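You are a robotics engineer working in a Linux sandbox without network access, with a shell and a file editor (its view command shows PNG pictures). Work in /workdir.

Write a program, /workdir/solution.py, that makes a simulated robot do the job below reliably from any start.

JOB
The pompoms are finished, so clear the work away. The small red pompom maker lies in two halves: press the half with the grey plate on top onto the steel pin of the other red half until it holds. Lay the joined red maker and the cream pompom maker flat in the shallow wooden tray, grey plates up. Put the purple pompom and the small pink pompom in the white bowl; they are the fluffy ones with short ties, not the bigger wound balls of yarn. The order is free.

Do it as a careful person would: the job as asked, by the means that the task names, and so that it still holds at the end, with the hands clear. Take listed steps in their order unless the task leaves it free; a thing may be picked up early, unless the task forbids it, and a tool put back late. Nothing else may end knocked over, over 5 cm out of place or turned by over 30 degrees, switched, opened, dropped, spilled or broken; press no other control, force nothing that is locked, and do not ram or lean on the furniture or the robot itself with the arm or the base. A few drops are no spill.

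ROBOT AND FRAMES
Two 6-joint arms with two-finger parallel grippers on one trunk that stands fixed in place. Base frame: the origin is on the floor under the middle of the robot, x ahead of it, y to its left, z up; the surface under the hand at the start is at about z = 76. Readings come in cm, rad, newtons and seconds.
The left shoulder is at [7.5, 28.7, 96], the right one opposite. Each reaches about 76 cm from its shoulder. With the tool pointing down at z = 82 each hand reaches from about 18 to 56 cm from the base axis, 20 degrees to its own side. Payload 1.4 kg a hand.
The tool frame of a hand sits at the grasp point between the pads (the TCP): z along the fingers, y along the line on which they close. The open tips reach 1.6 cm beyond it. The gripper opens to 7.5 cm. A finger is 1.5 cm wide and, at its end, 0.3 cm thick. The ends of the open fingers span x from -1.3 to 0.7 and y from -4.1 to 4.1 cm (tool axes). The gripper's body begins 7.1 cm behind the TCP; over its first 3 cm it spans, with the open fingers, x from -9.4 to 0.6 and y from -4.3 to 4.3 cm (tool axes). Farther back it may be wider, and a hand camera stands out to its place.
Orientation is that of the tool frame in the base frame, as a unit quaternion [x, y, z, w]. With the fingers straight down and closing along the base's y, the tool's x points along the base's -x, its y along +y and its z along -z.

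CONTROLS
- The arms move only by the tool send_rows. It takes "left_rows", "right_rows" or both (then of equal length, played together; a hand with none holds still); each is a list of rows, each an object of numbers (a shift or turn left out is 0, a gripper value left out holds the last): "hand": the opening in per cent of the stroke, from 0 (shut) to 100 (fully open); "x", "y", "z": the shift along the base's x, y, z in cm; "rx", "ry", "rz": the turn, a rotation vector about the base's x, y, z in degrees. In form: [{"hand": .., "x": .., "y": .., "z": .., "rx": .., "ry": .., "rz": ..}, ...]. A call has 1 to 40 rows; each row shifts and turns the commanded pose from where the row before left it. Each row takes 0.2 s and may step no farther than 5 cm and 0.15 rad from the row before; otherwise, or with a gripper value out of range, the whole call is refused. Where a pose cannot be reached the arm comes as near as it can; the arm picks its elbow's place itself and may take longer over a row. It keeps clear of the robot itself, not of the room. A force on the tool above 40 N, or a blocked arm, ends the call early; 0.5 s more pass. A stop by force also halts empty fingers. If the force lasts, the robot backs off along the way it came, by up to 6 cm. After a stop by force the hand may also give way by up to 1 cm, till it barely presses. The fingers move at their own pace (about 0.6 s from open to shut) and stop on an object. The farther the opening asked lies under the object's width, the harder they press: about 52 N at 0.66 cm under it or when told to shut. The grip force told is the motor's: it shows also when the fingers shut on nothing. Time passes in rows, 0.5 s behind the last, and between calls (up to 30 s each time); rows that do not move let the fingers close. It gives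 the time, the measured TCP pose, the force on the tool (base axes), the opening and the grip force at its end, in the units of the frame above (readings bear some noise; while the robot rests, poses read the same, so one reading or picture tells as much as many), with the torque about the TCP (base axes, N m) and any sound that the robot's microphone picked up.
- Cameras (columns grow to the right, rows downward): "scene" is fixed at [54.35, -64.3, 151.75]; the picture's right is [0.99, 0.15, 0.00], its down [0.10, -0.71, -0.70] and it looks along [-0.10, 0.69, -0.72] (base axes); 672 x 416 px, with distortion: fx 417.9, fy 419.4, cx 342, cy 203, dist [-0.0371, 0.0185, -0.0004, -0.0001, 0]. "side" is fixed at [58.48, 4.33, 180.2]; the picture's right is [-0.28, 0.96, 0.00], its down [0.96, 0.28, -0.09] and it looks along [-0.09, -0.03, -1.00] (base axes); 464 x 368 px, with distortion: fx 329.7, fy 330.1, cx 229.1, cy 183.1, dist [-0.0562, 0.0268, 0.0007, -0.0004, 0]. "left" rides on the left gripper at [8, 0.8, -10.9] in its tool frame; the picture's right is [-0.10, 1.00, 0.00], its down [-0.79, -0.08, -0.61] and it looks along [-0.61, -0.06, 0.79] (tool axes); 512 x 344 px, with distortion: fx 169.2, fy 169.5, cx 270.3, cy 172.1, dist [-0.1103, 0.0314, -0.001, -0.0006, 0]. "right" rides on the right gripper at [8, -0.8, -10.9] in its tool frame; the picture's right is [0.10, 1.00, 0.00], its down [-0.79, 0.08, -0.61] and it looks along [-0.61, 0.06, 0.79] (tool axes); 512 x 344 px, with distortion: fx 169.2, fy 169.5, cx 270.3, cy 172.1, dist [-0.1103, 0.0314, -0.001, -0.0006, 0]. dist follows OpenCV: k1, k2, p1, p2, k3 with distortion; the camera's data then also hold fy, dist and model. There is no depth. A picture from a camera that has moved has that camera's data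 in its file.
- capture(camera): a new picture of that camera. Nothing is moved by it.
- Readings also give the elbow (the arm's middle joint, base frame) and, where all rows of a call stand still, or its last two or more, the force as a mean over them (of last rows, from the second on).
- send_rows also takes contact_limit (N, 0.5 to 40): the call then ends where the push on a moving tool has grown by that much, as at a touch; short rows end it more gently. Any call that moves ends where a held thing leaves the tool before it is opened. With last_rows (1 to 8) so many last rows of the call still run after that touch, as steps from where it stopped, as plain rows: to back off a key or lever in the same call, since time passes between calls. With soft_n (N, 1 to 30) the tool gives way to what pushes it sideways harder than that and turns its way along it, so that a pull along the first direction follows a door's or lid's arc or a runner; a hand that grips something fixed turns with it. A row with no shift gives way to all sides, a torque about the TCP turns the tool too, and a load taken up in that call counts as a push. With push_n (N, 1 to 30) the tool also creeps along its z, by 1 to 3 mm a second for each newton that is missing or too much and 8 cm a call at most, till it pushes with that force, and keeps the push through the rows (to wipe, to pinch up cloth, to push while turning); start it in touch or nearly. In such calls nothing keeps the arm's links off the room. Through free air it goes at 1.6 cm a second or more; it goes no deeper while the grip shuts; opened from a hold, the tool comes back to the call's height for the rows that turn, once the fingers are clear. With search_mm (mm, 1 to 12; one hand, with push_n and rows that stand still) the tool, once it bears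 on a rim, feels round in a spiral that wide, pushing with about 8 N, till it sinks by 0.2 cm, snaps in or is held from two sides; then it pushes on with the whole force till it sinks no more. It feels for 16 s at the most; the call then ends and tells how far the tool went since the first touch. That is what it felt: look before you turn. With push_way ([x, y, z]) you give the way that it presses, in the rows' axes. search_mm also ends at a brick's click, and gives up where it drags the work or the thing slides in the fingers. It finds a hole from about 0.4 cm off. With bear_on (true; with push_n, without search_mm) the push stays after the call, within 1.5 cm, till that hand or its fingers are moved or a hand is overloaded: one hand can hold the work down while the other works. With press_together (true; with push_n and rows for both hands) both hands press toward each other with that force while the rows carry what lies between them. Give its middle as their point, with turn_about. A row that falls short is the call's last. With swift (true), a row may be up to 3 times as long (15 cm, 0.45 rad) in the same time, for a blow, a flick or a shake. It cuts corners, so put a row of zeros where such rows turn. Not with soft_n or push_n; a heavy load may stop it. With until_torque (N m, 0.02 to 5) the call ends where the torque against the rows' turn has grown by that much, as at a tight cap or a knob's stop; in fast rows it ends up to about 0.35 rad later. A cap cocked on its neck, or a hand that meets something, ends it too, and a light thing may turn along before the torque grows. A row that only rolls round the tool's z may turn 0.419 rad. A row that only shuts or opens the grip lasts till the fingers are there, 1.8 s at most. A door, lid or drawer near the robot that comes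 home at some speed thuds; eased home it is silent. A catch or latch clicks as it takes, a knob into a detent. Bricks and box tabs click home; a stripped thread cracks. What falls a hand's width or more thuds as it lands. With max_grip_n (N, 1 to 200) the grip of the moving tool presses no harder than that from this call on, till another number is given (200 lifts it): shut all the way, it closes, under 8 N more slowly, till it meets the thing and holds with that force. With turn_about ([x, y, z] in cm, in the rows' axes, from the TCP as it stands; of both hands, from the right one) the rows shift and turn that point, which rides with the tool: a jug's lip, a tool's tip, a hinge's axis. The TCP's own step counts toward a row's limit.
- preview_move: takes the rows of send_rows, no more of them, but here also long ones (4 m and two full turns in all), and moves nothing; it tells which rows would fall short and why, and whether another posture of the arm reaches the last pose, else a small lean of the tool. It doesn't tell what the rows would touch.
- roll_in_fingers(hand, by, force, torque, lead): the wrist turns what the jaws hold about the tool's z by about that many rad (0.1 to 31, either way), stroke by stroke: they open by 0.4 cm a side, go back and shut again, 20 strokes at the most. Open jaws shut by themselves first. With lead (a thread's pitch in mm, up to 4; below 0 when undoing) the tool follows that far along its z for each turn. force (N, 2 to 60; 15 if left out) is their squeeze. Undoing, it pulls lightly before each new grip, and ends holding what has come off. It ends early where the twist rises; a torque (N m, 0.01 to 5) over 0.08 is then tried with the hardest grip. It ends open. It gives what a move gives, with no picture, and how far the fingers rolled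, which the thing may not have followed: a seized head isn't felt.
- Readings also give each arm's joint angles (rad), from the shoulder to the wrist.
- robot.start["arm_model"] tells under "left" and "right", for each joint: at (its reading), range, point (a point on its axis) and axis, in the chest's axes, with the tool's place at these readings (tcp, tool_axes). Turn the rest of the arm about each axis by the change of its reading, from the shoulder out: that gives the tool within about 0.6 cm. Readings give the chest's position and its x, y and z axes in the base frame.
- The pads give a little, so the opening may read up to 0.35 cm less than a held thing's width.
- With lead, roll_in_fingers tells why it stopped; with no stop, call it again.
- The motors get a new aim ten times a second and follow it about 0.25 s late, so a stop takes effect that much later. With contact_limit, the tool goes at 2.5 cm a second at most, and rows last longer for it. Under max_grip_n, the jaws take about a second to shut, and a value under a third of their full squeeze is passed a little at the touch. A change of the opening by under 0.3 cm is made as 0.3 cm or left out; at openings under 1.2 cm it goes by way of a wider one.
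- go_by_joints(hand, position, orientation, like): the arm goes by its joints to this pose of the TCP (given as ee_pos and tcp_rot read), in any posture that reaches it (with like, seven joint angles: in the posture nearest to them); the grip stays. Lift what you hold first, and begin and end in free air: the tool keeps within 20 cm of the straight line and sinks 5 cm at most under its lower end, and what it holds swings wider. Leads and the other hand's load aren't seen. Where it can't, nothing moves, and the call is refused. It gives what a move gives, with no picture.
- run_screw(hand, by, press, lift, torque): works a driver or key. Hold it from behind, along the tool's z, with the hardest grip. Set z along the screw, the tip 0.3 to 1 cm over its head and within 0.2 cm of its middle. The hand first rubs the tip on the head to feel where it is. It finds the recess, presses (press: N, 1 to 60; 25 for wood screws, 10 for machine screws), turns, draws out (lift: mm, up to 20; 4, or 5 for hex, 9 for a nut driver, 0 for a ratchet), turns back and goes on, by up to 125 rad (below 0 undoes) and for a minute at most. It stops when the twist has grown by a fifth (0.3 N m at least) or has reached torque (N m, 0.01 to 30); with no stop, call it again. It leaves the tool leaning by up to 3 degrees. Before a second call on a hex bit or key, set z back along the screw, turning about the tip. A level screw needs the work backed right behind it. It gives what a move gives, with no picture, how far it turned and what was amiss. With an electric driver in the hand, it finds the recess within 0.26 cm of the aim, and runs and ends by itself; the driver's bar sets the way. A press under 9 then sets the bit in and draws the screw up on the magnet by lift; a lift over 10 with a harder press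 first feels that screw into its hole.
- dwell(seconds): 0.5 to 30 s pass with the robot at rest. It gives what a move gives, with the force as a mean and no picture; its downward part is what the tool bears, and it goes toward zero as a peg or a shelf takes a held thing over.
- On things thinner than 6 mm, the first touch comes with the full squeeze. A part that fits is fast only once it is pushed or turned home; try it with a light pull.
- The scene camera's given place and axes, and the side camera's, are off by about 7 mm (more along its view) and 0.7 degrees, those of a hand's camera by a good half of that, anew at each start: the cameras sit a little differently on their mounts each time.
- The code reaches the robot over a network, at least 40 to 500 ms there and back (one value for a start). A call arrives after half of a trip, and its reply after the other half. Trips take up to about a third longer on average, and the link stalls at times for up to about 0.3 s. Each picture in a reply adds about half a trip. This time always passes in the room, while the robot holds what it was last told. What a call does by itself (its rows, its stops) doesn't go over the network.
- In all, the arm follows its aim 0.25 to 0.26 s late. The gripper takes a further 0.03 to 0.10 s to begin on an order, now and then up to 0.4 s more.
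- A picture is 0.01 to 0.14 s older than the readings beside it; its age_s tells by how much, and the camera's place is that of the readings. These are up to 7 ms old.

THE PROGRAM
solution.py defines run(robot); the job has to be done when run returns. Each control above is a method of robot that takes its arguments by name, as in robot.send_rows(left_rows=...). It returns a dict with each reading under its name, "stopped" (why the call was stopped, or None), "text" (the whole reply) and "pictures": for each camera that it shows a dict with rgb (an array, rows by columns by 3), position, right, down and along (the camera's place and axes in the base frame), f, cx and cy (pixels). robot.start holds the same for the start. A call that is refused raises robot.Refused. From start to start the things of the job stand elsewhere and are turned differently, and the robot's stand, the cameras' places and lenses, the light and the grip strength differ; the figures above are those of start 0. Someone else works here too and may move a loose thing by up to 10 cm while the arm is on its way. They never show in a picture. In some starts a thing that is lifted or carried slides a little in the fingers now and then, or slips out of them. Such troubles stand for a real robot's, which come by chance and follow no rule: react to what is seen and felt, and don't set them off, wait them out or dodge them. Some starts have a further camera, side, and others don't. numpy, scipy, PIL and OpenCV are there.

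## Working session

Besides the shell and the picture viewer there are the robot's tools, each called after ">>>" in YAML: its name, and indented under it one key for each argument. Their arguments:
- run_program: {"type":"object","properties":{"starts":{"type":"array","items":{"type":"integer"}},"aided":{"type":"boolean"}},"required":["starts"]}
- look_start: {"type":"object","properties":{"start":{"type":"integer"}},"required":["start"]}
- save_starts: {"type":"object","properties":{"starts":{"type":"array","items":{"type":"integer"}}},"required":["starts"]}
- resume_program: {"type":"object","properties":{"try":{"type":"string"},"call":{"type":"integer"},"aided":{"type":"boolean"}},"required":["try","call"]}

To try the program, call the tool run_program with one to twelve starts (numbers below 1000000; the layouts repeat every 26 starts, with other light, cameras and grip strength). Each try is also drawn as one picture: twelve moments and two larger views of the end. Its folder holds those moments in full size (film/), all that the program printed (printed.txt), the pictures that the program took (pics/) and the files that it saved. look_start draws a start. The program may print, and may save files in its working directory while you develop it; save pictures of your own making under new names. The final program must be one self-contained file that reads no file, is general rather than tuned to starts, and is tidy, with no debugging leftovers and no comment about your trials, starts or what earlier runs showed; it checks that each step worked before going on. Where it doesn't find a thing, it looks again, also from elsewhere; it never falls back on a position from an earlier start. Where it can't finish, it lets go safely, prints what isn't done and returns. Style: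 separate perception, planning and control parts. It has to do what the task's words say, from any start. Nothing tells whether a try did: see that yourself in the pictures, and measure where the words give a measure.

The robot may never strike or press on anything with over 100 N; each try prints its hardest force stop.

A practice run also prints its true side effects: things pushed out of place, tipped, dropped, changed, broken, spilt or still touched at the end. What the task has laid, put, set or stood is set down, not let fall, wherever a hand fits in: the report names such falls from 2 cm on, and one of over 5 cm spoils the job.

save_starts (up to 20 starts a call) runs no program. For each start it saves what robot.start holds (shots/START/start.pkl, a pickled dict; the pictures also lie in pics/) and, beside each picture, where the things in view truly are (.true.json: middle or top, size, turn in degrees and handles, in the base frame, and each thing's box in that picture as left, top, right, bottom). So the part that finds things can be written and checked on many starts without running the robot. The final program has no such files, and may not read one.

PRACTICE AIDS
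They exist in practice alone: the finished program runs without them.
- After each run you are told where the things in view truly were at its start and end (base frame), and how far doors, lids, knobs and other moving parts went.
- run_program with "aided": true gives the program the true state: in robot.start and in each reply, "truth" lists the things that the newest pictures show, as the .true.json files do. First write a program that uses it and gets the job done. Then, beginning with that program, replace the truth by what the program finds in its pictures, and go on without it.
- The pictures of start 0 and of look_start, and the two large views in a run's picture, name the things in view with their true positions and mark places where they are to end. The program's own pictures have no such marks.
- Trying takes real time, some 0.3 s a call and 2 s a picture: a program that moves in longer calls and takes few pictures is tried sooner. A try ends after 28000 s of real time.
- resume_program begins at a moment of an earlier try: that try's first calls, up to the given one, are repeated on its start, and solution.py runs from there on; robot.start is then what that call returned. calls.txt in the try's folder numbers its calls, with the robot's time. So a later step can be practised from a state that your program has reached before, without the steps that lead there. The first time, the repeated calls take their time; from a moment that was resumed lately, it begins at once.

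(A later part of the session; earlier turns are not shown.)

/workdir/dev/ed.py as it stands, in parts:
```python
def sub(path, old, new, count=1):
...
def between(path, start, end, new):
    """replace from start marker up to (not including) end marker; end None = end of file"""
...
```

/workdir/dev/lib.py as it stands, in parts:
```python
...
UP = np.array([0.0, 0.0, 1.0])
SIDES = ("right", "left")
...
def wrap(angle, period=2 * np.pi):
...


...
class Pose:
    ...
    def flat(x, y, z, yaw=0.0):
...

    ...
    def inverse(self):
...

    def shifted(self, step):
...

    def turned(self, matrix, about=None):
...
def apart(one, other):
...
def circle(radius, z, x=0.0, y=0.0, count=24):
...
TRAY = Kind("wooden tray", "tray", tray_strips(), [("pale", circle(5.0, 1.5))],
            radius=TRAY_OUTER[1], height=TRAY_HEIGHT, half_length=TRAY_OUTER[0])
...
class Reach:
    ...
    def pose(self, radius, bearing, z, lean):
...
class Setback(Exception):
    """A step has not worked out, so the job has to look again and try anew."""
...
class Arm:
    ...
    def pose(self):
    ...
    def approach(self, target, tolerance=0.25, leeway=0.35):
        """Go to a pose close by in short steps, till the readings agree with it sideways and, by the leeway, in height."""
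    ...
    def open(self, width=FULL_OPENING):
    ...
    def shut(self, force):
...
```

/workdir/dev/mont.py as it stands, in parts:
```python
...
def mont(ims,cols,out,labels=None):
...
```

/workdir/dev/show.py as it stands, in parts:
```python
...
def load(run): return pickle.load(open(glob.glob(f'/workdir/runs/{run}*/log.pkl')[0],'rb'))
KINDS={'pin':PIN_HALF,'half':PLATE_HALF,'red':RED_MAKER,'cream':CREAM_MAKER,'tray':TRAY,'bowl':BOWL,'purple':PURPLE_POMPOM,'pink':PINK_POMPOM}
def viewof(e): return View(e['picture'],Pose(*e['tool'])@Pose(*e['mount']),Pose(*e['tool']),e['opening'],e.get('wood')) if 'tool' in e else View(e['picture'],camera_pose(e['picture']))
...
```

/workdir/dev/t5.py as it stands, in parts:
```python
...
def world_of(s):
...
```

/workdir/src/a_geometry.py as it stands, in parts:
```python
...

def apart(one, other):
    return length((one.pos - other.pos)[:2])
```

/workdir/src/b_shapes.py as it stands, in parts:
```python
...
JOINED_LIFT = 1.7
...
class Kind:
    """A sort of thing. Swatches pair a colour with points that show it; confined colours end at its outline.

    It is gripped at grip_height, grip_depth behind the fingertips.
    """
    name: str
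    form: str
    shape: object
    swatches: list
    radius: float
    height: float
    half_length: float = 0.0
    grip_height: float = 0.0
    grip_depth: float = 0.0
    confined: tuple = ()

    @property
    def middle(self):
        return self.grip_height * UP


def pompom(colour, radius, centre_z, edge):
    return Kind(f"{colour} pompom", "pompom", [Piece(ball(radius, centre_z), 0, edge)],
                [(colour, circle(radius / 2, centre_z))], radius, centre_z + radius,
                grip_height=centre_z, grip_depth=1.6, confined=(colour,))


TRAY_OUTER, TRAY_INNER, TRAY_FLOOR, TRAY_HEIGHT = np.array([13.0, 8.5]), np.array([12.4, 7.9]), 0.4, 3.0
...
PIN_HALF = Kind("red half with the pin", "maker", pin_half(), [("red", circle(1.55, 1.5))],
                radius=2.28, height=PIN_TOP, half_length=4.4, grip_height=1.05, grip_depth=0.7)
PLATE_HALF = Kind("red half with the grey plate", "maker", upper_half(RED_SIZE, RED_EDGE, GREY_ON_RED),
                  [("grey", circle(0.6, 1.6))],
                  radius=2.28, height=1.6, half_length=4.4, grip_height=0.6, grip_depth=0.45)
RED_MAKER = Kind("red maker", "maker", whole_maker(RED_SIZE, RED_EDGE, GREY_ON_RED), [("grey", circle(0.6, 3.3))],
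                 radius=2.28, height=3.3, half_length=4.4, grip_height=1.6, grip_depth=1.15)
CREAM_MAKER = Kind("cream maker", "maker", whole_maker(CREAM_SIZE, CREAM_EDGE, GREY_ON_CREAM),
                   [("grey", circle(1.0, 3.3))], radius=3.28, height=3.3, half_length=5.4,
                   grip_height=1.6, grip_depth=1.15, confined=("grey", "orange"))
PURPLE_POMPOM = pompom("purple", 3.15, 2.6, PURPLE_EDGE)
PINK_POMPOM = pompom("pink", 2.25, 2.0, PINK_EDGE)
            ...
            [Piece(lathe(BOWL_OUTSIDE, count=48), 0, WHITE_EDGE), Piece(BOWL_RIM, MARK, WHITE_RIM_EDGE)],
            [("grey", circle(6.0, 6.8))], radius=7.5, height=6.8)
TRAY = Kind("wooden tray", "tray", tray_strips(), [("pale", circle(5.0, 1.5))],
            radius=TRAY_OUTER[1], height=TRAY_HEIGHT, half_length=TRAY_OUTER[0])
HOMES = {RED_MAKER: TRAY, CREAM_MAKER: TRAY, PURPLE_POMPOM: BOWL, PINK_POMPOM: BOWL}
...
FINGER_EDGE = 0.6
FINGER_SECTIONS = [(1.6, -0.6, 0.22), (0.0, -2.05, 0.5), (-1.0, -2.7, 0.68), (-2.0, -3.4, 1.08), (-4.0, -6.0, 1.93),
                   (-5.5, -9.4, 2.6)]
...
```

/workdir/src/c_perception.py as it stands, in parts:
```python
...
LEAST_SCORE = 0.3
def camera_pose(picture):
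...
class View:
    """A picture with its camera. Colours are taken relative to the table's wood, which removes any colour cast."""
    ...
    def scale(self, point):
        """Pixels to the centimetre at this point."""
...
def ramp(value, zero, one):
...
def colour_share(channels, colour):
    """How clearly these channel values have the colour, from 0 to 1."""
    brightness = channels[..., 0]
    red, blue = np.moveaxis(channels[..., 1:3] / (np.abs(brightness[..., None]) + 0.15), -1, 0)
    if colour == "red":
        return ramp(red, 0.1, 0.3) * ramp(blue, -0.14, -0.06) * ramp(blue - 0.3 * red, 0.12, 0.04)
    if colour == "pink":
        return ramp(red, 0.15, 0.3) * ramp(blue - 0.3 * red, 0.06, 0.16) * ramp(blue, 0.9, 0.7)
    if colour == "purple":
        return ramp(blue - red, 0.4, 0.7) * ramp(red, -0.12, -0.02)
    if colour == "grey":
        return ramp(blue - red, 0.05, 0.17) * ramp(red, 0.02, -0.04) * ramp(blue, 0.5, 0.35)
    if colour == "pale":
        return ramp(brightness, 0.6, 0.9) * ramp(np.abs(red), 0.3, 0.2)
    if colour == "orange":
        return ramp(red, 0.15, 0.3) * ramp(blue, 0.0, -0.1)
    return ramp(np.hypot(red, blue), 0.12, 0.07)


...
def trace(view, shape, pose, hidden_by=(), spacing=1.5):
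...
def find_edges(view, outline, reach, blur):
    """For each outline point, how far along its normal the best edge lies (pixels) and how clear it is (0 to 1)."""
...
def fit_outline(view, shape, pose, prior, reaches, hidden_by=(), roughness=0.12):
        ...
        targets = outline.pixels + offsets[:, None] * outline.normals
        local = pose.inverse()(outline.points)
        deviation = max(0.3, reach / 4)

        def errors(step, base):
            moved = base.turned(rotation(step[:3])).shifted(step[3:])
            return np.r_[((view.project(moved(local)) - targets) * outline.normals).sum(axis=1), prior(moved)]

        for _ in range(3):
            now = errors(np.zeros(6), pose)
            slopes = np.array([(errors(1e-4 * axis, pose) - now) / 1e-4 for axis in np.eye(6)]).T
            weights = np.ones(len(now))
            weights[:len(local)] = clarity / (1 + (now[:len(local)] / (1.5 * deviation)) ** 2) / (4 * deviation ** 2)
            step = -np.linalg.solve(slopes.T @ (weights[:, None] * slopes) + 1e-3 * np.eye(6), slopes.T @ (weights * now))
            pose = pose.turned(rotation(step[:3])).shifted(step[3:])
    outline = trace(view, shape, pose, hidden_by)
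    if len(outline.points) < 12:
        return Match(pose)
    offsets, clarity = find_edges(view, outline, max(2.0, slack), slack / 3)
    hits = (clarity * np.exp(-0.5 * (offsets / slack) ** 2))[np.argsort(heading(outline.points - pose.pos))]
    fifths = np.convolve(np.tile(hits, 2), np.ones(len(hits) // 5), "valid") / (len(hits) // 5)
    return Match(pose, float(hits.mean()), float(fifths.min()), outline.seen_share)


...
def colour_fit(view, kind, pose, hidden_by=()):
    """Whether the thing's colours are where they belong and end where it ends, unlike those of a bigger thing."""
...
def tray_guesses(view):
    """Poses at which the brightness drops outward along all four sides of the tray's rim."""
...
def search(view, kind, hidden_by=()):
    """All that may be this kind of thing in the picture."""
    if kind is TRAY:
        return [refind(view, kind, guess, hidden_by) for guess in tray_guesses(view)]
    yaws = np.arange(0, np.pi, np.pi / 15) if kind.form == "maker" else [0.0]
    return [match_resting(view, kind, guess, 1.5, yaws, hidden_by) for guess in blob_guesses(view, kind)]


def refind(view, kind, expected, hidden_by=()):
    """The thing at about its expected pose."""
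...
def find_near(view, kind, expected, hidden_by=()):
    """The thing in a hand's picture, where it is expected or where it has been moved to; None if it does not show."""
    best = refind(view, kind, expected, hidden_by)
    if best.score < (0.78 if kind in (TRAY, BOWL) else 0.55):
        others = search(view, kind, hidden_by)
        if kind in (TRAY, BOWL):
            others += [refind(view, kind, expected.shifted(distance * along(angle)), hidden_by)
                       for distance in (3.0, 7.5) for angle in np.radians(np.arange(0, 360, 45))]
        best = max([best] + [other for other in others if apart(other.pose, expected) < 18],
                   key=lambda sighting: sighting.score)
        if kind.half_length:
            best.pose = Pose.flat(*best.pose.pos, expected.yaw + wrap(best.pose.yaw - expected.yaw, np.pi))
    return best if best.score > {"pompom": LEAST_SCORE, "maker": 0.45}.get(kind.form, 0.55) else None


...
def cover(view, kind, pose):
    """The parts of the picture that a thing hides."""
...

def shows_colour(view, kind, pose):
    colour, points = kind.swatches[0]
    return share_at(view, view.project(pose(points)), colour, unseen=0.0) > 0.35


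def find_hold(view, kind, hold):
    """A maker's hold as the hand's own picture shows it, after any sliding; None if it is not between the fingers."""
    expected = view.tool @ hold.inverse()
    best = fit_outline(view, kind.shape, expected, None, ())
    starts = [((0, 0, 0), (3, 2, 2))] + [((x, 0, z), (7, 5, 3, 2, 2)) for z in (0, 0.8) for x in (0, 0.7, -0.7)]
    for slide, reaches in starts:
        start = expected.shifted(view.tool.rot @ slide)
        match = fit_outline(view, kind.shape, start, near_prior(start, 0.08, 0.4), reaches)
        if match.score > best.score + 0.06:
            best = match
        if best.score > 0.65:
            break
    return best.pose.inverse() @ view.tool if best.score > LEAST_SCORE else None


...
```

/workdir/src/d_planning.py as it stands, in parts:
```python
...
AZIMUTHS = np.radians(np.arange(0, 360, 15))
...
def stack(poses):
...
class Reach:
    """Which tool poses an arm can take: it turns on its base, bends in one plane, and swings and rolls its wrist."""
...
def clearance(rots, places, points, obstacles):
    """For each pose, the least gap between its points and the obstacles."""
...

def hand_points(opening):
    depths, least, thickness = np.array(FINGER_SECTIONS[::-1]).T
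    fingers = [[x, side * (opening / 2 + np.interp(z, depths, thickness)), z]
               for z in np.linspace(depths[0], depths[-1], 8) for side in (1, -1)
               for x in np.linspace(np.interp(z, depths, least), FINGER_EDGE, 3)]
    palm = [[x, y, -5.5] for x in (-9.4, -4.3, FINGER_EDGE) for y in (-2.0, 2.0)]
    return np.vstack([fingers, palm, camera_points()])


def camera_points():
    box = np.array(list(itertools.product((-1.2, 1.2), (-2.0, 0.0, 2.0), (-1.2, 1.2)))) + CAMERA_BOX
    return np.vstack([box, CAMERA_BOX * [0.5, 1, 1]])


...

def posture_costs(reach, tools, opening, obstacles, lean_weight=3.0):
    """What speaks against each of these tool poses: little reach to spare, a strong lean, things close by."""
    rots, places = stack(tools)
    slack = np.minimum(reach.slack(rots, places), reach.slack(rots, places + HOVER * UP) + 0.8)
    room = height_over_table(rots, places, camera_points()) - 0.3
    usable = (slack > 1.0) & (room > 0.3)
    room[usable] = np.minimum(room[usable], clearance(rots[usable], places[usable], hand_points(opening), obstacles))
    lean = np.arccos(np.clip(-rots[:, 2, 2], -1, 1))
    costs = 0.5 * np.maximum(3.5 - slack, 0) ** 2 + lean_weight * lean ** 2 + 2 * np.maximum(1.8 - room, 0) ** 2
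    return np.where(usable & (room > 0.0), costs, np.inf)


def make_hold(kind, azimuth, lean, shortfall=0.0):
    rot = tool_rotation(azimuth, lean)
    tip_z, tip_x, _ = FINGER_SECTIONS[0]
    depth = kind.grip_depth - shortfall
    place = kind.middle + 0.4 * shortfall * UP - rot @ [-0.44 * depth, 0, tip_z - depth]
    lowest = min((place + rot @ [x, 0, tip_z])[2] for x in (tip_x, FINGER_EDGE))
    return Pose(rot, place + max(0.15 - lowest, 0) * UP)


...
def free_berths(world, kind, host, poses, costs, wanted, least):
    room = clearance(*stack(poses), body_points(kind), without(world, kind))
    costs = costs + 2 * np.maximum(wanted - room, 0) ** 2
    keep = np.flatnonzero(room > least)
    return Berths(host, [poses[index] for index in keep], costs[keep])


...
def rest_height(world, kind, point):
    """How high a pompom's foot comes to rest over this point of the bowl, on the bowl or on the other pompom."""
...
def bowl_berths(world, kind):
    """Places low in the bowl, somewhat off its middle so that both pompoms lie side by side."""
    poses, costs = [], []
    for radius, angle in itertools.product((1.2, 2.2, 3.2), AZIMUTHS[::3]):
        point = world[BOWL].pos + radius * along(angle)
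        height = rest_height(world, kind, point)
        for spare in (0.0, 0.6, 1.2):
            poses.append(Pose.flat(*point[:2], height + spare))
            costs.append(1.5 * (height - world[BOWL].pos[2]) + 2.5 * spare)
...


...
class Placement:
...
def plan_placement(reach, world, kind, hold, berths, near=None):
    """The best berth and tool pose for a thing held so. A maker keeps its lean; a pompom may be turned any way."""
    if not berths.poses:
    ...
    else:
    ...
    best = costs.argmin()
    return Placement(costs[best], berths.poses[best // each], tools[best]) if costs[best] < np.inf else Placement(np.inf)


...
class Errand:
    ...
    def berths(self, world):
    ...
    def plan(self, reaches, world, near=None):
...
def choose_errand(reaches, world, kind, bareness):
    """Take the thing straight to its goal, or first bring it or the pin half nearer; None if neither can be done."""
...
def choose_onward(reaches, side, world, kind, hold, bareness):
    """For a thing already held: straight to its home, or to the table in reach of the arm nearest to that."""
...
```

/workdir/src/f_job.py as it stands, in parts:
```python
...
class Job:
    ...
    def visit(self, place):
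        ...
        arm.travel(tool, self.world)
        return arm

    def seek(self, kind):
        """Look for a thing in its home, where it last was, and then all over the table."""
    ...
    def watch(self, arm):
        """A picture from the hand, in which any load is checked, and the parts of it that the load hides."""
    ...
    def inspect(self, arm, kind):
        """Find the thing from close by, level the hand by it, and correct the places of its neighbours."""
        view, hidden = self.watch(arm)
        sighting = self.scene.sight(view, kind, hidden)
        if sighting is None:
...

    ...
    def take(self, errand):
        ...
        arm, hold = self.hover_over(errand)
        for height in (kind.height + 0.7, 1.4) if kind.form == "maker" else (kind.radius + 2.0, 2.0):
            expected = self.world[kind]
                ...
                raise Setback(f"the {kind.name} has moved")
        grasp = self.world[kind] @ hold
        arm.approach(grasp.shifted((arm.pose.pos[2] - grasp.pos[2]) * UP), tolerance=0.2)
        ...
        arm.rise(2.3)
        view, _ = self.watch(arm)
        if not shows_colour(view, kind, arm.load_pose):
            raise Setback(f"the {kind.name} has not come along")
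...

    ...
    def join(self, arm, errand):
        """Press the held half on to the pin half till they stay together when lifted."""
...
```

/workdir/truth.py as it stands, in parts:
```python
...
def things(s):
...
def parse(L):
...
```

```bash
cd /workdir/dev && cat t15.py; cat mont.py; cat build.sh; cat ed.py
```

```text
"""refit kind in pictures: t15.py run kind idx..."""
from show import *
L=load(sys.argv[1]); kind=KINDS[sys.argv[2]]; ims=[]
for i in map(int,sys.argv[3:]):
    e=L[i]; v=viewof(e); W={k:Pose(*p) for k,p in e['world'].items()}; ex=W[sys.argv[2]]; ex=Pose.flat(*ex.pos[:2],max(ex.pos[2],75.7),ex.yaw)
    hid=cover(v,KINDS[e['load']],v.tool@Pose(*e['hold']).inverse()) if e['load'] else []
    r=refind(v,kind,ex,hid); s=find_near(v,kind,ex,hid) or r; t=e['truth'].get(sys.argv[2])
    print(i,'refind',round(r.score,2),r.pose.pos,'near',round(s.score,2),round(s.seen_share,2),s.pose.pos,np.degrees(rotation_vector(s.turn)),'true',t and t.get('centre',t.get('top')),'cam',v.camera.pos)
    raw=s.pose.turned(s.turn.T,v.tool.pos); o=trace(v,kind.shape,raw,hid); off,cl=find_edges(v,o,2,0.6)
    im=cv2.resize(v.rgb[...,::-1].copy(),None,fx=1.5,fy=1.5,interpolation=cv2.INTER_CUBIC)
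    for a,c in zip(o.pixels,cl*np.exp(-0.5*(off/1.8)**2)): cv2.circle(im,tuple(np.round(a*1.5+0.25).astype(int)),1,(0,255,0) if c>0.5 else (0,0,255),-1)
    cv2.putText(im,f'p{i} {s.score:.2f}',(5,20),0,0.7,(0,255,0),2); ims.append(im)
while len(ims)%2: ims.append(np.zeros_like(ims[0]))
cv2.imwrite('/workdir/v/s.png',np.vstack([np.hstack(ims[k:k+2]) for k in range(0,len(ims),2)]))
import cv2,sys,numpy as np,pickle
def mont(ims,cols,out,labels=None):
    h=max(i.shape[0] for i in ims); w=max(i.shape[1] for i in ims)
    rows=(len(ims)+cols-1)//cols
    M=np.zeros((rows*h,cols*w,3),np.uint8)
    for k,i in enumerate(ims):
        i=i.copy()
        if i.ndim==2: i=cv2.cvtColor(i,cv2.COLOR_GRAY2BGR)
        if labels: cv2.putText(i,str(labels[k]),(3,16),0,0.55,(0,255,255),2)
        M[k//cols*h:k//cols*h+i.shape[0],k%cols*w:k%cols*w+i.shape[1]]=i
    cv2.imwrite(out,M)
#!/bin/bash
# build.sh [extra files]: solution.py = sources + extras
cd /workdir
cat src/[a-z]_*.py > dev/lib.py
cat dev/lib.py "$@" > solution.py
def sub(path, old, new, count=1):
    path='/workdir/'+path; s=open(path).read(); assert old in s, (path, old[:70]); open(path,'w').write(s.replace(old,new,count))
def between(path, start, end, new):
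    """replace from start marker up to (not including) end marker; end None = end of file"""
    path='/workdir/'+path; s=open(path).read(); a=s.index(start); b=len(s) if end is None else s.index(end,a+1); open(path,'w').write(s[:a]+new+s[b:])
```

```bash
cd /workdir/dev && cat > t21.py <<'EOF'
"""zoomed refit overlays: t21.py kind run:idx ..."""
from show import *
kind=KINDS[sys.argv[1]]; ims=[]
for a in sys.argv[2:]:
    run,i=a.split(':'); e=load(run)[int(i)]; v=viewof(e); W={k:Pose(*p) for k,p in e['world'].items()}; ex=W[sys.argv[1]]
    hid=cover(v,KINDS[e['load']],v.tool@Pose(*e['hold']).inverse()) if e['load'] else []
    s=refind(v,kind,ex,hid); raw=s.pose.turned(s.turn.T,v.tool.pos); o=trace(v,kind.shape,raw,hid)
    slack=max(0.8,0.12*min(v.scale(raw.pos),15)); off,cl=find_edges(v,o,max(2,slack),slack/3)
    uv=o.pixels; c=(uv.min(0)+uv.max(0))/2; n=520; Z=n/(np.ptp(uv,axis=0).max()+20)
    A=np.array([[Z,0,n/2-Z*c[0]],[0,Z,n/2-Z*c[1]]]); im=cv2.warpAffine(v.rgb[...,::-1].copy(),A,(n,n),flags=cv2.INTER_CUBIC)
    im=(255*(im/255.)**0.8).astype(np.uint8)
    for p,q,w in zip(uv,cl,np.exp(-0.5*(off/slack)**2)): cv2.circle(im,tuple(np.round(A@np.r_[p,1]).astype(int)),2,(0,255,0) if q*w>0.5 else (0,0,255) if q<0.5 else (255,255,0),-1)
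    cv2.putText(im,f'{a} {s.score:.2f} cf{colour_fit(v,kind,raw,hid):.2f}',(5,20),0,0.7,(0,255,0),2); ims.append(im)
mont(ims,3,'/workdir/v/s.png')
EOF
python3 t21.py cream 011_start1:23 011_start1:25 011_start0:58 011_start2:15 011_start2:17 011_start2:21
```

```text
(no output)
```

View /workdir/v/s.png

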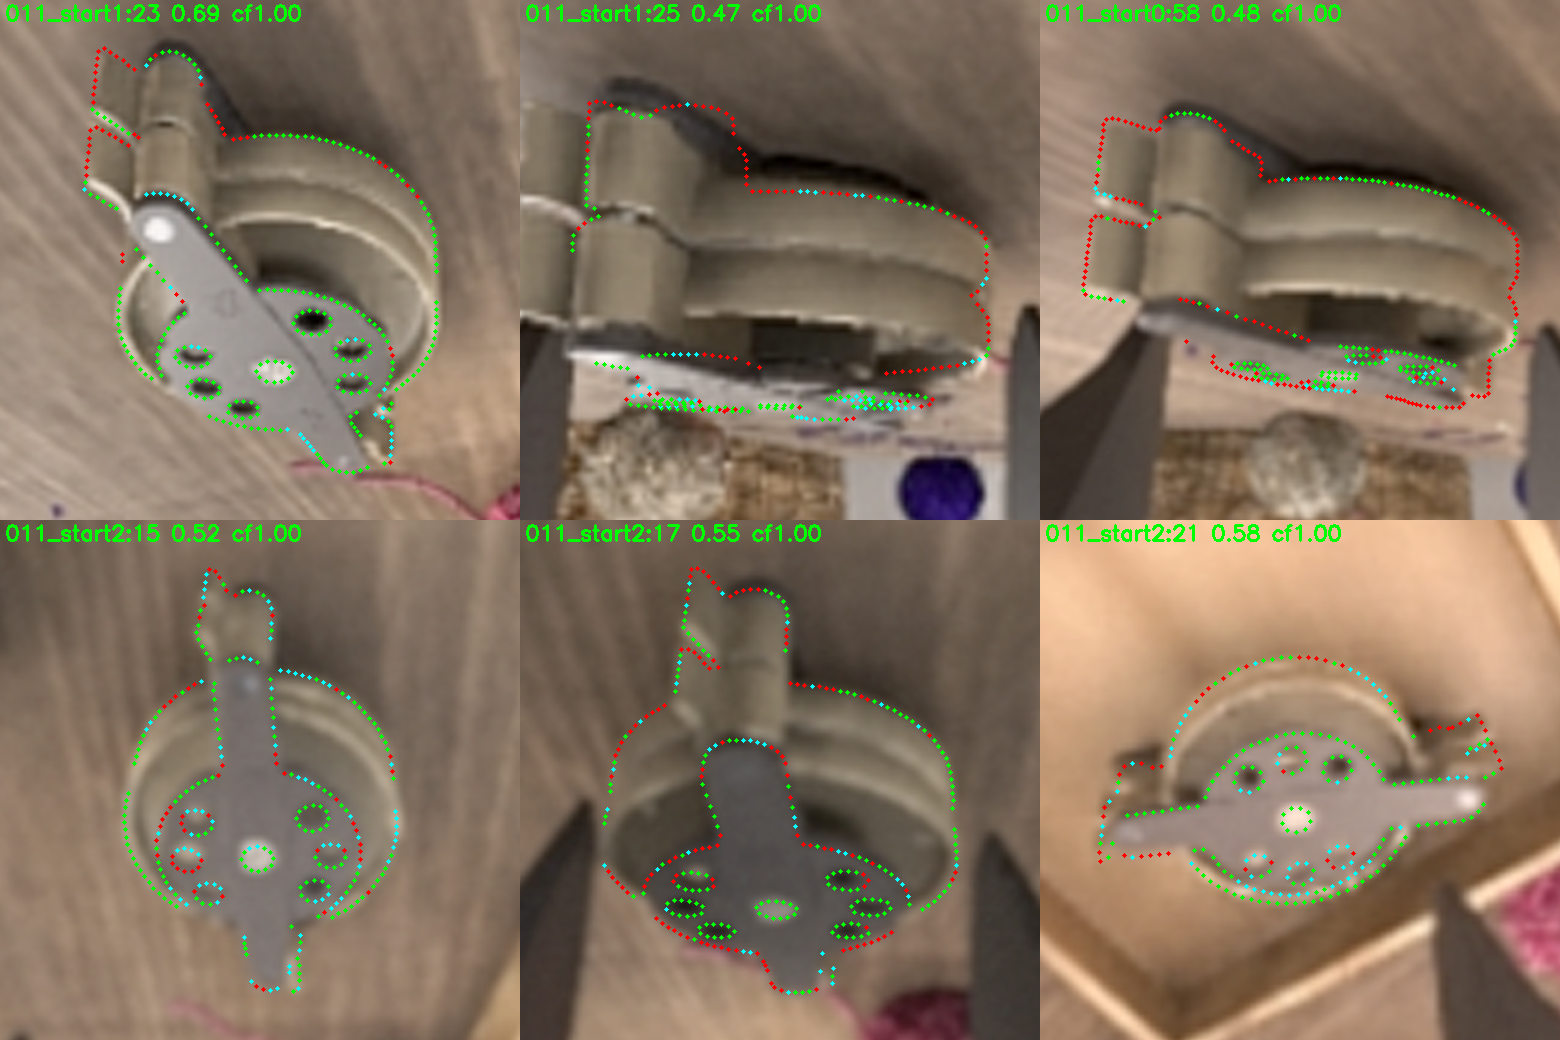

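```bash
cd /workdir/dev && python3 - <<'EOF'
from ed import *
# pink in shade
sub('src/c_perception.py','ramp(blue - 0.3 * red, 0.06, 0.16)','ramp(blue - 0.3 * red, -0.01, 0.08)')
# per-kind least score
sub('src/b_shapes.py','''    It is gripped at grip_height, grip_depth behind the fingertips.
''','''    It is gripped at grip_height, grip_depth behind the fingertips. A close look has to match it by least_score.
''')
sub('src/b_shapes.py','''    confined: tuple = ()
''','''    confined: tuple = ()
    least_score: float = 0.45
''')
sub('src/b_shapes.py','grip_depth=1.6, confined=(colour,))','grip_depth=1.6, confined=(colour,), least_score=0.3)')
sub('src/b_shapes.py','confined=("grey", "orange"))','confined=("grey", "orange"), least_score=0.35)')
sub('src/b_shapes.py','radius=7.5, height=6.8)','radius=7.5, height=6.8, least_score=0.55)')
sub('src/b_shapes.py','half_length=TRAY_OUTER[0])','half_length=TRAY_OUTER[0], least_score=0.55)')
sub('src/c_perception.py','''best.score > {"pompom": LEAST_SCORE, "maker": 0.45}.get(kind.form, 0.55) else None''','best.score > kind.least_score else None')
between('src/c_perception.py','def shows_colour','def find_hold','')
# swept fingers
between('src/d_planning.py','def hand_points','def camera_points','''def hand_points(opening):
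    """Points on the hand, and in the space that its fingertips sweep as they shut."""
    depths, least, thickness = np.array(FINGER_SECTIONS[::-1]).T
    fingers = [[x, side * (opening / 2 + np.interp(z, depths, thickness)), z]
               for z in np.linspace(depths[0], depths[-1], 8) for side in (1, -1)
               for x in np.linspace(np.interp(z, depths, least), FINGER_EDGE, 3)]
    swept = [[x, y, z] for z, far_edge, _ in FINGER_SECTIONS[:2] for x in (far_edge, FINGER_EDGE)
             for y in np.linspace(-0.4, 0.4, 9) * opening]
    palm = [[x, y, -5.5] for x in (-9.4, -4.3, FINGER_EDGE) for y in (-2.0, 2.0)]
    return np.vstack([fingers, swept, palm, camera_points()])


''')
between('src/d_planning.py','    usable = (slack > 1.0)','def make_hold','''    usable = (slack > 0.6) & (room > 0.3)
    room[usable] = np.minimum(room[usable], clearance(rots[usable], places[usable], hand_points(opening), obstacles))
    lean = np.arccos(np.clip(-rots[:, 2, 2], -1, 1))
    costs = (lean_weight * lean ** 2 + shortage(slack, 3.5) / 2 + 6 * shortage(slack, 2.0)
             + 2 * shortage(room, 1.8) + 6 * shortage(room, 0.8))
    return np.where(usable & (room > 0.1), costs, np.inf)


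''')
sub('src/d_planning.py','def posture_costs','''def shortage(value, wanted):
    return np.maximum(wanted - value, 0) ** 2


def posture_costs''')
sub('src/d_planning.py','costs + 2 * np.maximum(wanted - room, 0) ** 2','costs + 2 * shortage(room, wanted)')
sub('src/d_planning.py','itertools.product((1.2, 2.2, 3.2), AZIMUTHS[::3])','itertools.product((2.2, 3.2), AZIMUTHS[::2])')
sub('src/d_planning.py','''    return Placement(costs[best], berths.poses[best // each], tools[best]) if costs[best] < np.inf else Placement(np.inf)''','''    if costs[best] == np.inf:
        return Placement(np.inf)
    return Placement(costs[best], berths.poses[best // each], tools[best])''')
# take
between('src/f_job.py','        for height in (kind.height','        grasp = self.world','''        for _ in range(3):
            expected = self.world[kind]
            arm.approach((expected @ hold).shifted((2 * kind.grip_height + 0.5) * UP), leeway=0.5)
            self.inspect(arm, kind)
            if apart(self.world[kind], expected) > 1.8 or abs(wrap(self.world[kind].yaw - expected.yaw)) > 0.3:
                raise Setback(f"the {kind.name} has moved")
            if apart(self.world[kind], expected) < 0.3:
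                break
''')
between('src/f_job.py','        view, _ = self.watch(arm)\n        if not shows_colour','        return arm\n\n    def carry','        self.watch(arm)\n')
EOF
./build.sh dev/trace.py; python3 names.py; cd /workdir; cat > dev/t22.py <<'EOF'
from util import *
import time
from t5 import world_of
SH={PIN_HALF:'pin',PLATE_HALF:'half',RED_MAKER:'red',CREAM_MAKER:'cream',PURPLE_POMPOM:'purple',PINK_POMPOM:'pink'}
def one(s):
    st=pickle.load(open(f'/workdir/shots/{s}/start.pkl','rb')); reaches={side:Reach(st,side) for side in SIDES}; W=world_of(s); out=[]; t0=time.time()
    lean=lambda x:np.degrees(np.arccos(-x.rot[2,2])); bare=lambda p:1.0
    for kind in [PLATE_HALF,CREAM_MAKER,PURPLE_POMPOM,PINK_POMPOM]:
        for n in range(3):
            e=choose_errand(reaches,W,kind,bare)
            if e is None: out.append('NONE '+SH[kind]); break
            t=e.plan(reaches,W); p=plan_placement(reaches[t.side],W,e.kind,t.hold,e.berths(W))
            sl=lambda x:reaches[t.side].slack(*stack([x]))[0]
            txt=f'{SH[e.kind]}{"~" if e.taker else ""} {t.side[0]}{t.cost:4.1f} l{lean(t.hold):.0f}/{lean(p.tool):.0f} s{sl(W[e.kind]@t.hold):.1f}/{sl(p.tool):.1f}'
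            if kind.form=='pompom' and not e.taker: txt+=f' z{p.berth.pos[2]-76:.1f}'
            out.append(txt); W[e.kind]=p.berth
            if kind.form=='pompom' and not e.taker: W[kind]=Pose.flat(*p.berth.pos[:2],rest_height(W,kind,p.berth.pos))
            if e.kind is PLATE_HALF and not e.taker:
                hold=Pose.flat(0,0,JOINED_LIFT)@t.hold; W.pop(PLATE_HALF); W[RED_MAKER]=W.pop(PIN_HALF)
                o=choose_onward(reaches,t.side,W,RED_MAKER,hold,bare); p=plan_placement(reaches[t.side],W,RED_MAKER,hold,o.berths(W)); W[RED_MAKER]=p.berth
                out.append(f'red{"~" if o.taker else ""} {p.cost:.1f}')
                if o.taker:
                    e2=choose_errand(reaches,W,RED_MAKER,bare); t=e2.plan(reaches,W); W[RED_MAKER]=t.berth; out.append(f'red{"~" if e2.taker else ""} {t.side[0]}{t.cost:.1f}')
            if not e.taker: break
    return f'{s:2d} '+' | '.join(out)+f' {time.time()-t0:.0f}s'
if __name__=='__main__':
    from multiprocessing import Pool
    print('\n'.join(Pool(2).map(one,range(26))))
EOF
python3 dev/t22.py
```

```text
undefined []
unused []
unused methods []
long lines [535, 1428, 1523]
 0 pin~ l 2.2 l28/28 s3.8/4.8 | half r 0.0 l0/0 s4.1/8.0 | red~ 0.7 | red l0.0 | cream r 6.4 l46/46 s2.3/5.9 | purple r12.1 l56/46 s2.5/3.7 z0.8 | pink~ l 1.8 l20/0 s3.6/6.0 | pink r 9.6 l0/35 s9.6/3.5 z3.3 11s
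 1 half r 0.0 l0/0 s5.9/10.6 | red~ 0.5 | red l0.0 | cream r 6.0 l46/46 s3.9/3.6 | purple r 9.5 l50/41 s2.0/3.8 z1.4 | pink r11.0 l46/35 s2.3/4.0 z3.2 6s
 2 half r 0.0 l0/0 s5.4/13.2 | red 0.0 | cream r 1.4 l20/20 s3.4/13.8 | purple r 6.5 l35/20 s5.8/4.1 z1.4 | pink r 9.9 l41/20 s4.5/8.2 z2.7 7s
 3 half r 0.0 l0/0 s5.7/9.0 | red~ 0.7 | red l0.0 | cream r 3.0 l35/35 s3.9/4.8 | purple r 9.6 l41/46 s3.4/3.5 z2.0 | pink r10.3 l41/35 s4.5/3.5 z3.3 6s
 4 half r 1.2 l10/10 s13.4/4.0 | red~ 0.6 | red l0.0 | cream l 3.3 l28/28 s3.5/6.7 | purple r 7.1 l50/28 s2.9/4.2 z0.8 | pink~ l 1.2 l0/0 s3.7/10.3 | pink r 5.5 l0/20 s9.1/5.1 z2.7 16s
 5 half r 0.0 l0/0 s3.6/10.3 | red~ 0.1 | red l0.0 | cream l 3.9 l35/35 s4.1/5.4 | purple r 8.5 l46/35 s3.3/5.6 z2.0 | pink r 8.3 l46/20 s3.0/3.5 z2.7 9s
 6 half r 0.0 l0/0 s4.1/9.4 | red~ 0.2 | red l0.0 | cream r 7.3 l46/46 s2.3/2.4 | purple r10.9 l56/35 s2.5/3.9 z0.8 | pink~ l 1.5 l20/0 s3.6/10.9 | pink r 7.4 l15/28 s3.6/4.0 z3.2 12s
 7 half r 1.0 l10/10 s11.2/6.3 | red~ 1.1 | red l0.0 | cream r 3.9 l41/41 s3.7/3.2 | purple r 7.5 l41/28 s3.4/5.3 z1.4 | pink r 6.9 l41/20 s4.5/5.8 z2.7 9s
 8 half r 0.0 l0/0 s5.9/5.7 | red~ 0.5 | red l0.0 | cream r 5.7 l46/46 s3.9/3.1 | purple r 9.5 l50/41 s2.0/3.7 z1.4 | pink~ l 2.3 l28/0 s5.3/6.0 | pink r 9.0 l0/35 s9.1/5.5 z3.3 9s
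 9 pin~ l 2.6 l28/28 s4.3/14.2 | half r 0.0 l0/0 s5.9/8.2 | red~ 0.1 | red l0.0 | cream l 7.8 l46/46 s2.2/8.5 | purple r13.4 l50/56 s2.0/2.5 z2.0 | pink r15.6 l46/53 s2.4/3.7 z5.1 9s
10 half r 4.0 l20/20 s12.1/6.2 | red 0.4 | cream l 3.9 l35/35 s4.1/8.2 | purple r 9.9 l46/46 s3.3/3.7 z2.0 | pink r10.8 l46/35 s3.0/3.7 z3.3 8s
11 half r 0.0 l0/0 s4.1/10.9 | red~ 0.5 | red l0.0 | cream l 6.8 l46/46 s4.3/7.8 | purple r11.0 l56/41 s2.5/4.1 z0.8 | pink r13.2 l53/35 s2.1/5.8 z2.7 8s
12 half r 0.0 l0/0 s5.9/10.8 | red~ 0.5 | red l0.0 | cream r 5.5 l46/46 s4.0/3.7 | purple r10.4 l50/46 s2.0/4.1 z1.4 | pink r11.2 l46/35 s2.4/4.0 z3.3 8s
13 half r 4.9 l15/15 s8.7/8.2 | red 0.2 | cream r 7.9 l46/46 s3.5/6.2 | purple r10.8 l56/28 s2.5/4.5 z0.8 | pink~ l 1.8 l20/0 s3.6/6.0 | pink r 5.5 l0/20 s9.2/5.5 z2.7 11s
14 half r 0.0 l0/0 s3.6/7.1 | red~ 0.3 | red l0.0 | cream l 3.9 l35/35 s4.1/6.6 | purple r 7.8 l46/28 s3.3/5.2 z1.4 | pink r 7.5 l46/20 s3.0/5.9 z2.7 10s
15 half r 0.0 l0/0 s3.6/7.7 | red~ 0.5 | red l0.0 | cream l 3.9 l35/35 s4.1/3.9 | purple r 7.8 l46/28 s3.3/5.9 z1.4 | pink r 7.5 l46/20 s3.0/6.7 z2.7 10s
16 half r 0.0 l0/0 s3.6/11.3 | red~ 0.3 | red l0.0 | cream l 3.9 l35/35 s4.1/4.8 | purple r 7.2 l46/20 s3.3/5.0 z1.4 | pink r 7.6 l46/20 s3.0/9.1 z2.7 10s
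17 half r 0.0 l0/0 s13.1/9.2 | red~ 0.2 | red l0.0 | cream l 0.7 l15/15 s3.7/9.9 | purple r 7.7 l41/28 s4.0/3.7 z1.4 | pink r 7.8 l46/20 s2.8/4.4 z2.7 10s
18 half r 0.0 l0/0 s4.1/8.1 | red~ 0.2 | red l0.0 | cream r 6.5 l46/46 s2.3/7.9 | purple r14.1 l56/53 s2.5/2.8 z1.4 | pink r16.6 l53/50 s2.1/4.8 z4.5 7s
19 half r 0.0 l0/0 s3.6/6.7 | red~ 0.3 | red l0.0 | cream l 3.9 l35/35 s4.1/4.4 | purple r 9.1 l46/41 s3.3/3.9 z2.0 | pink r10.2 l46/35 s3.0/4.4 z3.2 9s
20 half r 1.3 l10/10 s11.2/4.0 | red~ 0.8 | red l0.0 | cream r 3.0 l35/35 s3.9/5.8 | purple r 6.9 l41/20 s3.4/4.9 z1.4 | pink r 6.9 l41/20 s4.5/8.4 z2.7 9s
21 half r 0.1 l0/0 s3.6/4.2 | red~ 0.9 | red l0.0 | cream l 3.9 l35/35 s4.1/6.0 | purple r 7.9 l46/28 s3.3/4.4 z1.4 | pink r 7.5 l46/20 s3.0/5.1 z2.7 11s
22 half r 0.0 l0/0 s5.5/8.6 | red 0.0 | cream r 1.8 l28/28 s4.1/5.0 | purple r 6.4 l35/20 s5.8/5.4 z1.4 | pink r 6.4 l35/20 s4.6/8.8 z2.7 9s
23 half r 0.0 l0/0 s5.7/6.9 | red 1.0 | cream r 3.4 l41/41 s3.7/3.6 | purple r10.6 l41/46 s3.4/2.5 z2.0 | pink r11.6 l41/41 s4.5/4.9 z3.9 7s
24 half r 0.0 l0/0 s3.6/9.1 | red 0.3 | cream l 3.9 l35/35 s4.1/5.4 | purple r10.0 l46/46 s3.3/3.6 z2.0 | pink r10.9 l46/35 s3.0/3.6 z3.3 7s
25 half~ r 7.7 l41/41 s10.5/11.6 | half l 0.0 l0/0 s6.3/11.9 | red 0.0 | cream l 3.3 l28/28 s3.5/6.6 | purple r 6.8 l50/20 s2.9/5.0 z0.8 | pink l 9.3 l10/53 s5.4/3.4 z3.2 10s
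```

```bash
cd /workdir && timeout 560 python3 dev/t3.py "range(40)" pink,tray
```

```text
pink score [0.78 0.82 0.89 0.92 0.97] err [0.12 0.29 0.84 1.99 3.88] yaw [0. 0. 0. 0. 0.] false [0. 0. 0. 0. 0.] t 0.04
tray score [0.   0.7  0.85 0.94 0.99] err [0.14 0.36 0.87 2.14 3.99] yaw [0.   0.05 0.29 0.63 0.95] false [0.   0.25 0.36 0.51 0.65] t 1.0
     1 side 0 nan 0 0.28 [62. -7.]
     17 side 0.58 2.0 0 0.48 [30. 36.]
     29 scene 0 nan 0 0.62 [36. 15.]
```

```bash
cd /workdir/dev && cat > t23.py <<'EOF'
from util import *
import truth; from base import parse
ims=[]
for a in sys.argv[1:]:
    s,cam=a.split(':'); st=pickle.load(open(f'/workdir/shots/{s}/start.pkl','rb')); o=parse(truth.things(int(s)))
    v=View(st['pictures'][cam],camera_pose(st['pictures'][cam])); print(s,list(st['pictures']),o['tray'].get('centre'),o['tray']['yaw'])
    im=cv2.resize(v.rgb[...,::-1].copy(),None,fx=1.5,fy=1.5,interpolation=cv2.INTER_CUBIC)
    for g in tray_guesses(v):
        f=refind(v,TRAY,g); print('  guess',g.pos[:2],np.degrees(g.yaw).round(),'->',f.pose.pos,np.degrees(f.pose.yaw).round(),round(f.score,2),round(f.seen_share,2))
        for p in trace(v,TRAY.shape,f.pose).pixels: cv2.circle(im,tuple((p*1.5).round().astype(int)),1,(0,255,0),-1)
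    ims.append(im)
mont(ims,2,'/workdir/v/s.png')
EOF
cd /workdir; python3 dev/t23.py 1:side 29:scene
```

```text
1 ['scene', 'right', 'left', 'side'] [38.1, 19.8, 77.5] -79.0
  guess [29.1 19.6] 9.0 -> [29.38 19.02 75.99] 2.0 0.24 1.0
  guess [28.8 23.8] 6.0 -> [29.49 22.74 75.99] 13.0 0.26 1.0
  guess [62.1 -6.8] 90.0 -> [61.89 -7.12 75.96] 89.0 0.28 1.0
29 ['scene', 'right', 'left', 'side'] [32.8, 19.9, 77.5] -49.0
  guess [33.3 17.5] 132.0 -> [35.57 15.44 75.25] 131.0 0.62 1.0
  guess [37.8 12.4] 132.0 -> [39.03 11.44 75.38] 132.0 0.45 1.0
  guess [ 33.9 -23.3] 90.0 -> [ 33.75 -23.35  75.97] 90.0 0.3 1.0
```

View /workdir/v/s.png

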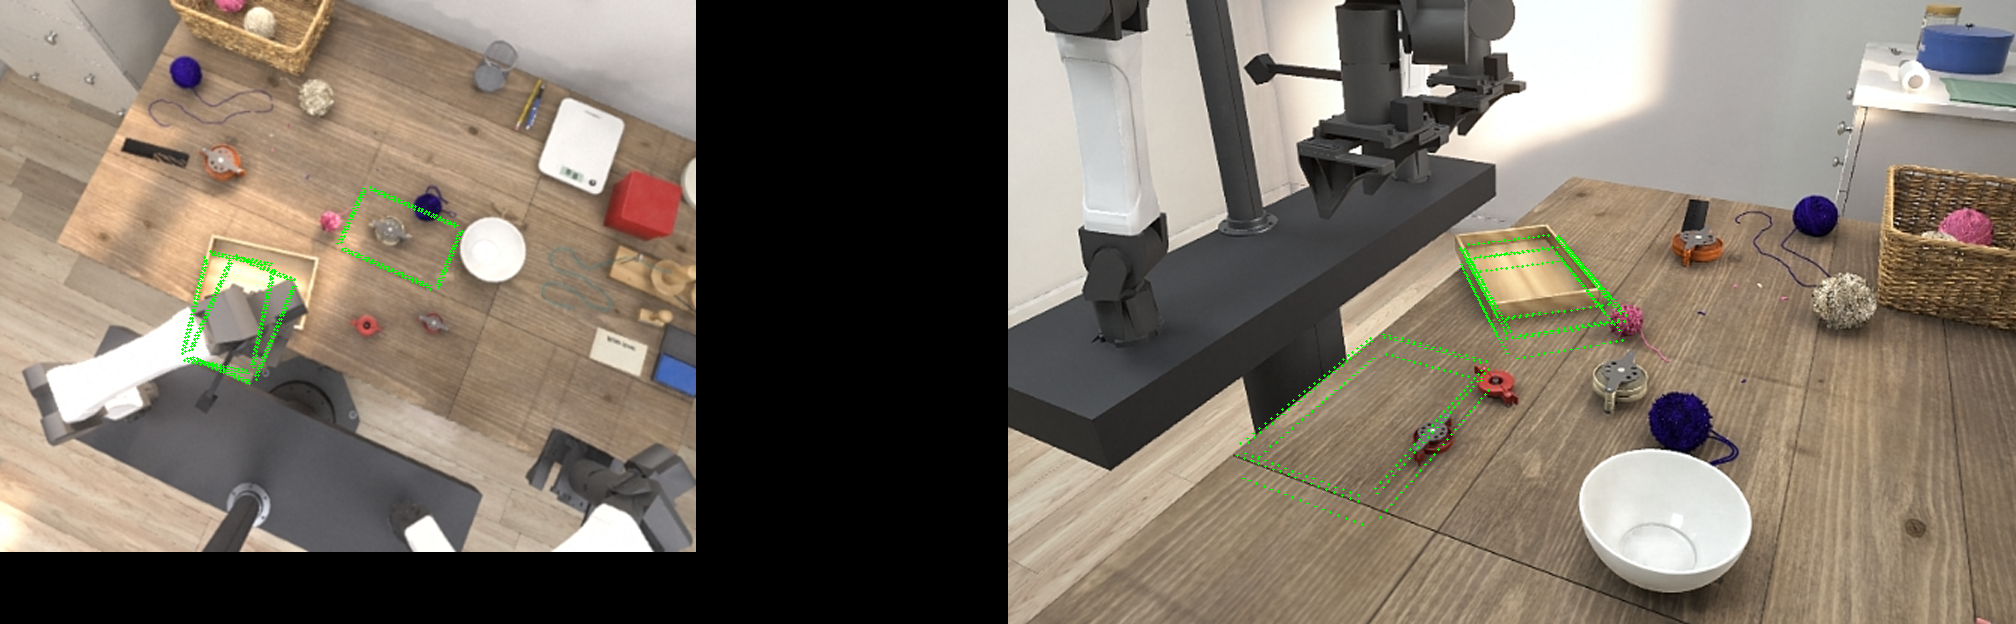

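```bash
cd /workdir/dev && python3 - <<'EOF'
from ed import *
sub('src/c_perception.py','''        return [refind(view, kind, guess, hidden_by) for guess in tray_guesses(view)]''','''        return [refind(view, kind, guess @ Pose.flat(x, 0, 0), hidden_by)
                for guess in tray_guesses(view) for x in (-3.0, 0.0, 3.0)]''')
EOF
./build.sh dev/trace.py; cd /workdir; timeout 560 python3 dev/t3.py "range(40)" tray; awk 'length>120{print FILENAME": "FNR": "$0}' src/*.py
```

```text
tray score [0.34 0.72 0.85 0.94 0.99] err [0.14 0.37 0.83 1.87 4.19] yaw [1.000e-02 5.000e-02 2.900e-01 6.500e-01 8.974e+01] false [0.27 0.31 0.43 0.57 0.65] t 1.2
     1 side 0.34 4.2 90 0.45 [33. 24.]
src/c_perception.py: 229:             step = -np.linalg.solve(slopes.T @ (weights[:, None] * slopes) + 1e-3 * np.eye(6), slopes.T @ (weights * now))
src/e_control.py: 123:         """Go to a pose close by in short steps, till the readings agree with it sideways and, by the leeway, in height."""
src/f_job.py: 34:         """Look over the table with the arms out of the way, and seek with the hands what is needed and does not show."""
```

```bash
cd /workdir/dev && python3 - <<'EOF'
from ed import *
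sub('src/c_perception.py','''            step = -np.linalg.solve(slopes.T @ (weights[:, None] * slopes) + 1e-3 * np.eye(6), slopes.T @ (weights * now))
''','''            weighted = slopes.T * weights
            step = -np.linalg.solve(weighted @ slopes + 1e-3 * np.eye(6), weighted @ now)
''')
sub('src/e_control.py','Go to a pose close by in short steps, till the readings agree with it sideways and, by the leeway, in height.','Go to a pose close by in short steps, till the readings agree with it; in height, within the leeway.')
sub('src/f_job.py','Look over the table with the arms out of the way, and seek with the hands what is needed and does not show.','Look over the table with the arms out of the way; seek with the hands what is needed and does not show.')
sub('src/a_geometry.py','\n\n\n\n\ndef apart','\n\n\ndef apart')
EOF
printf '\n\n' >> ../src/a_geometry.py; ./build.sh dev/trace.py; python3 names.py
```

```text
undefined []
unused []
unused methods []
long lines []
```

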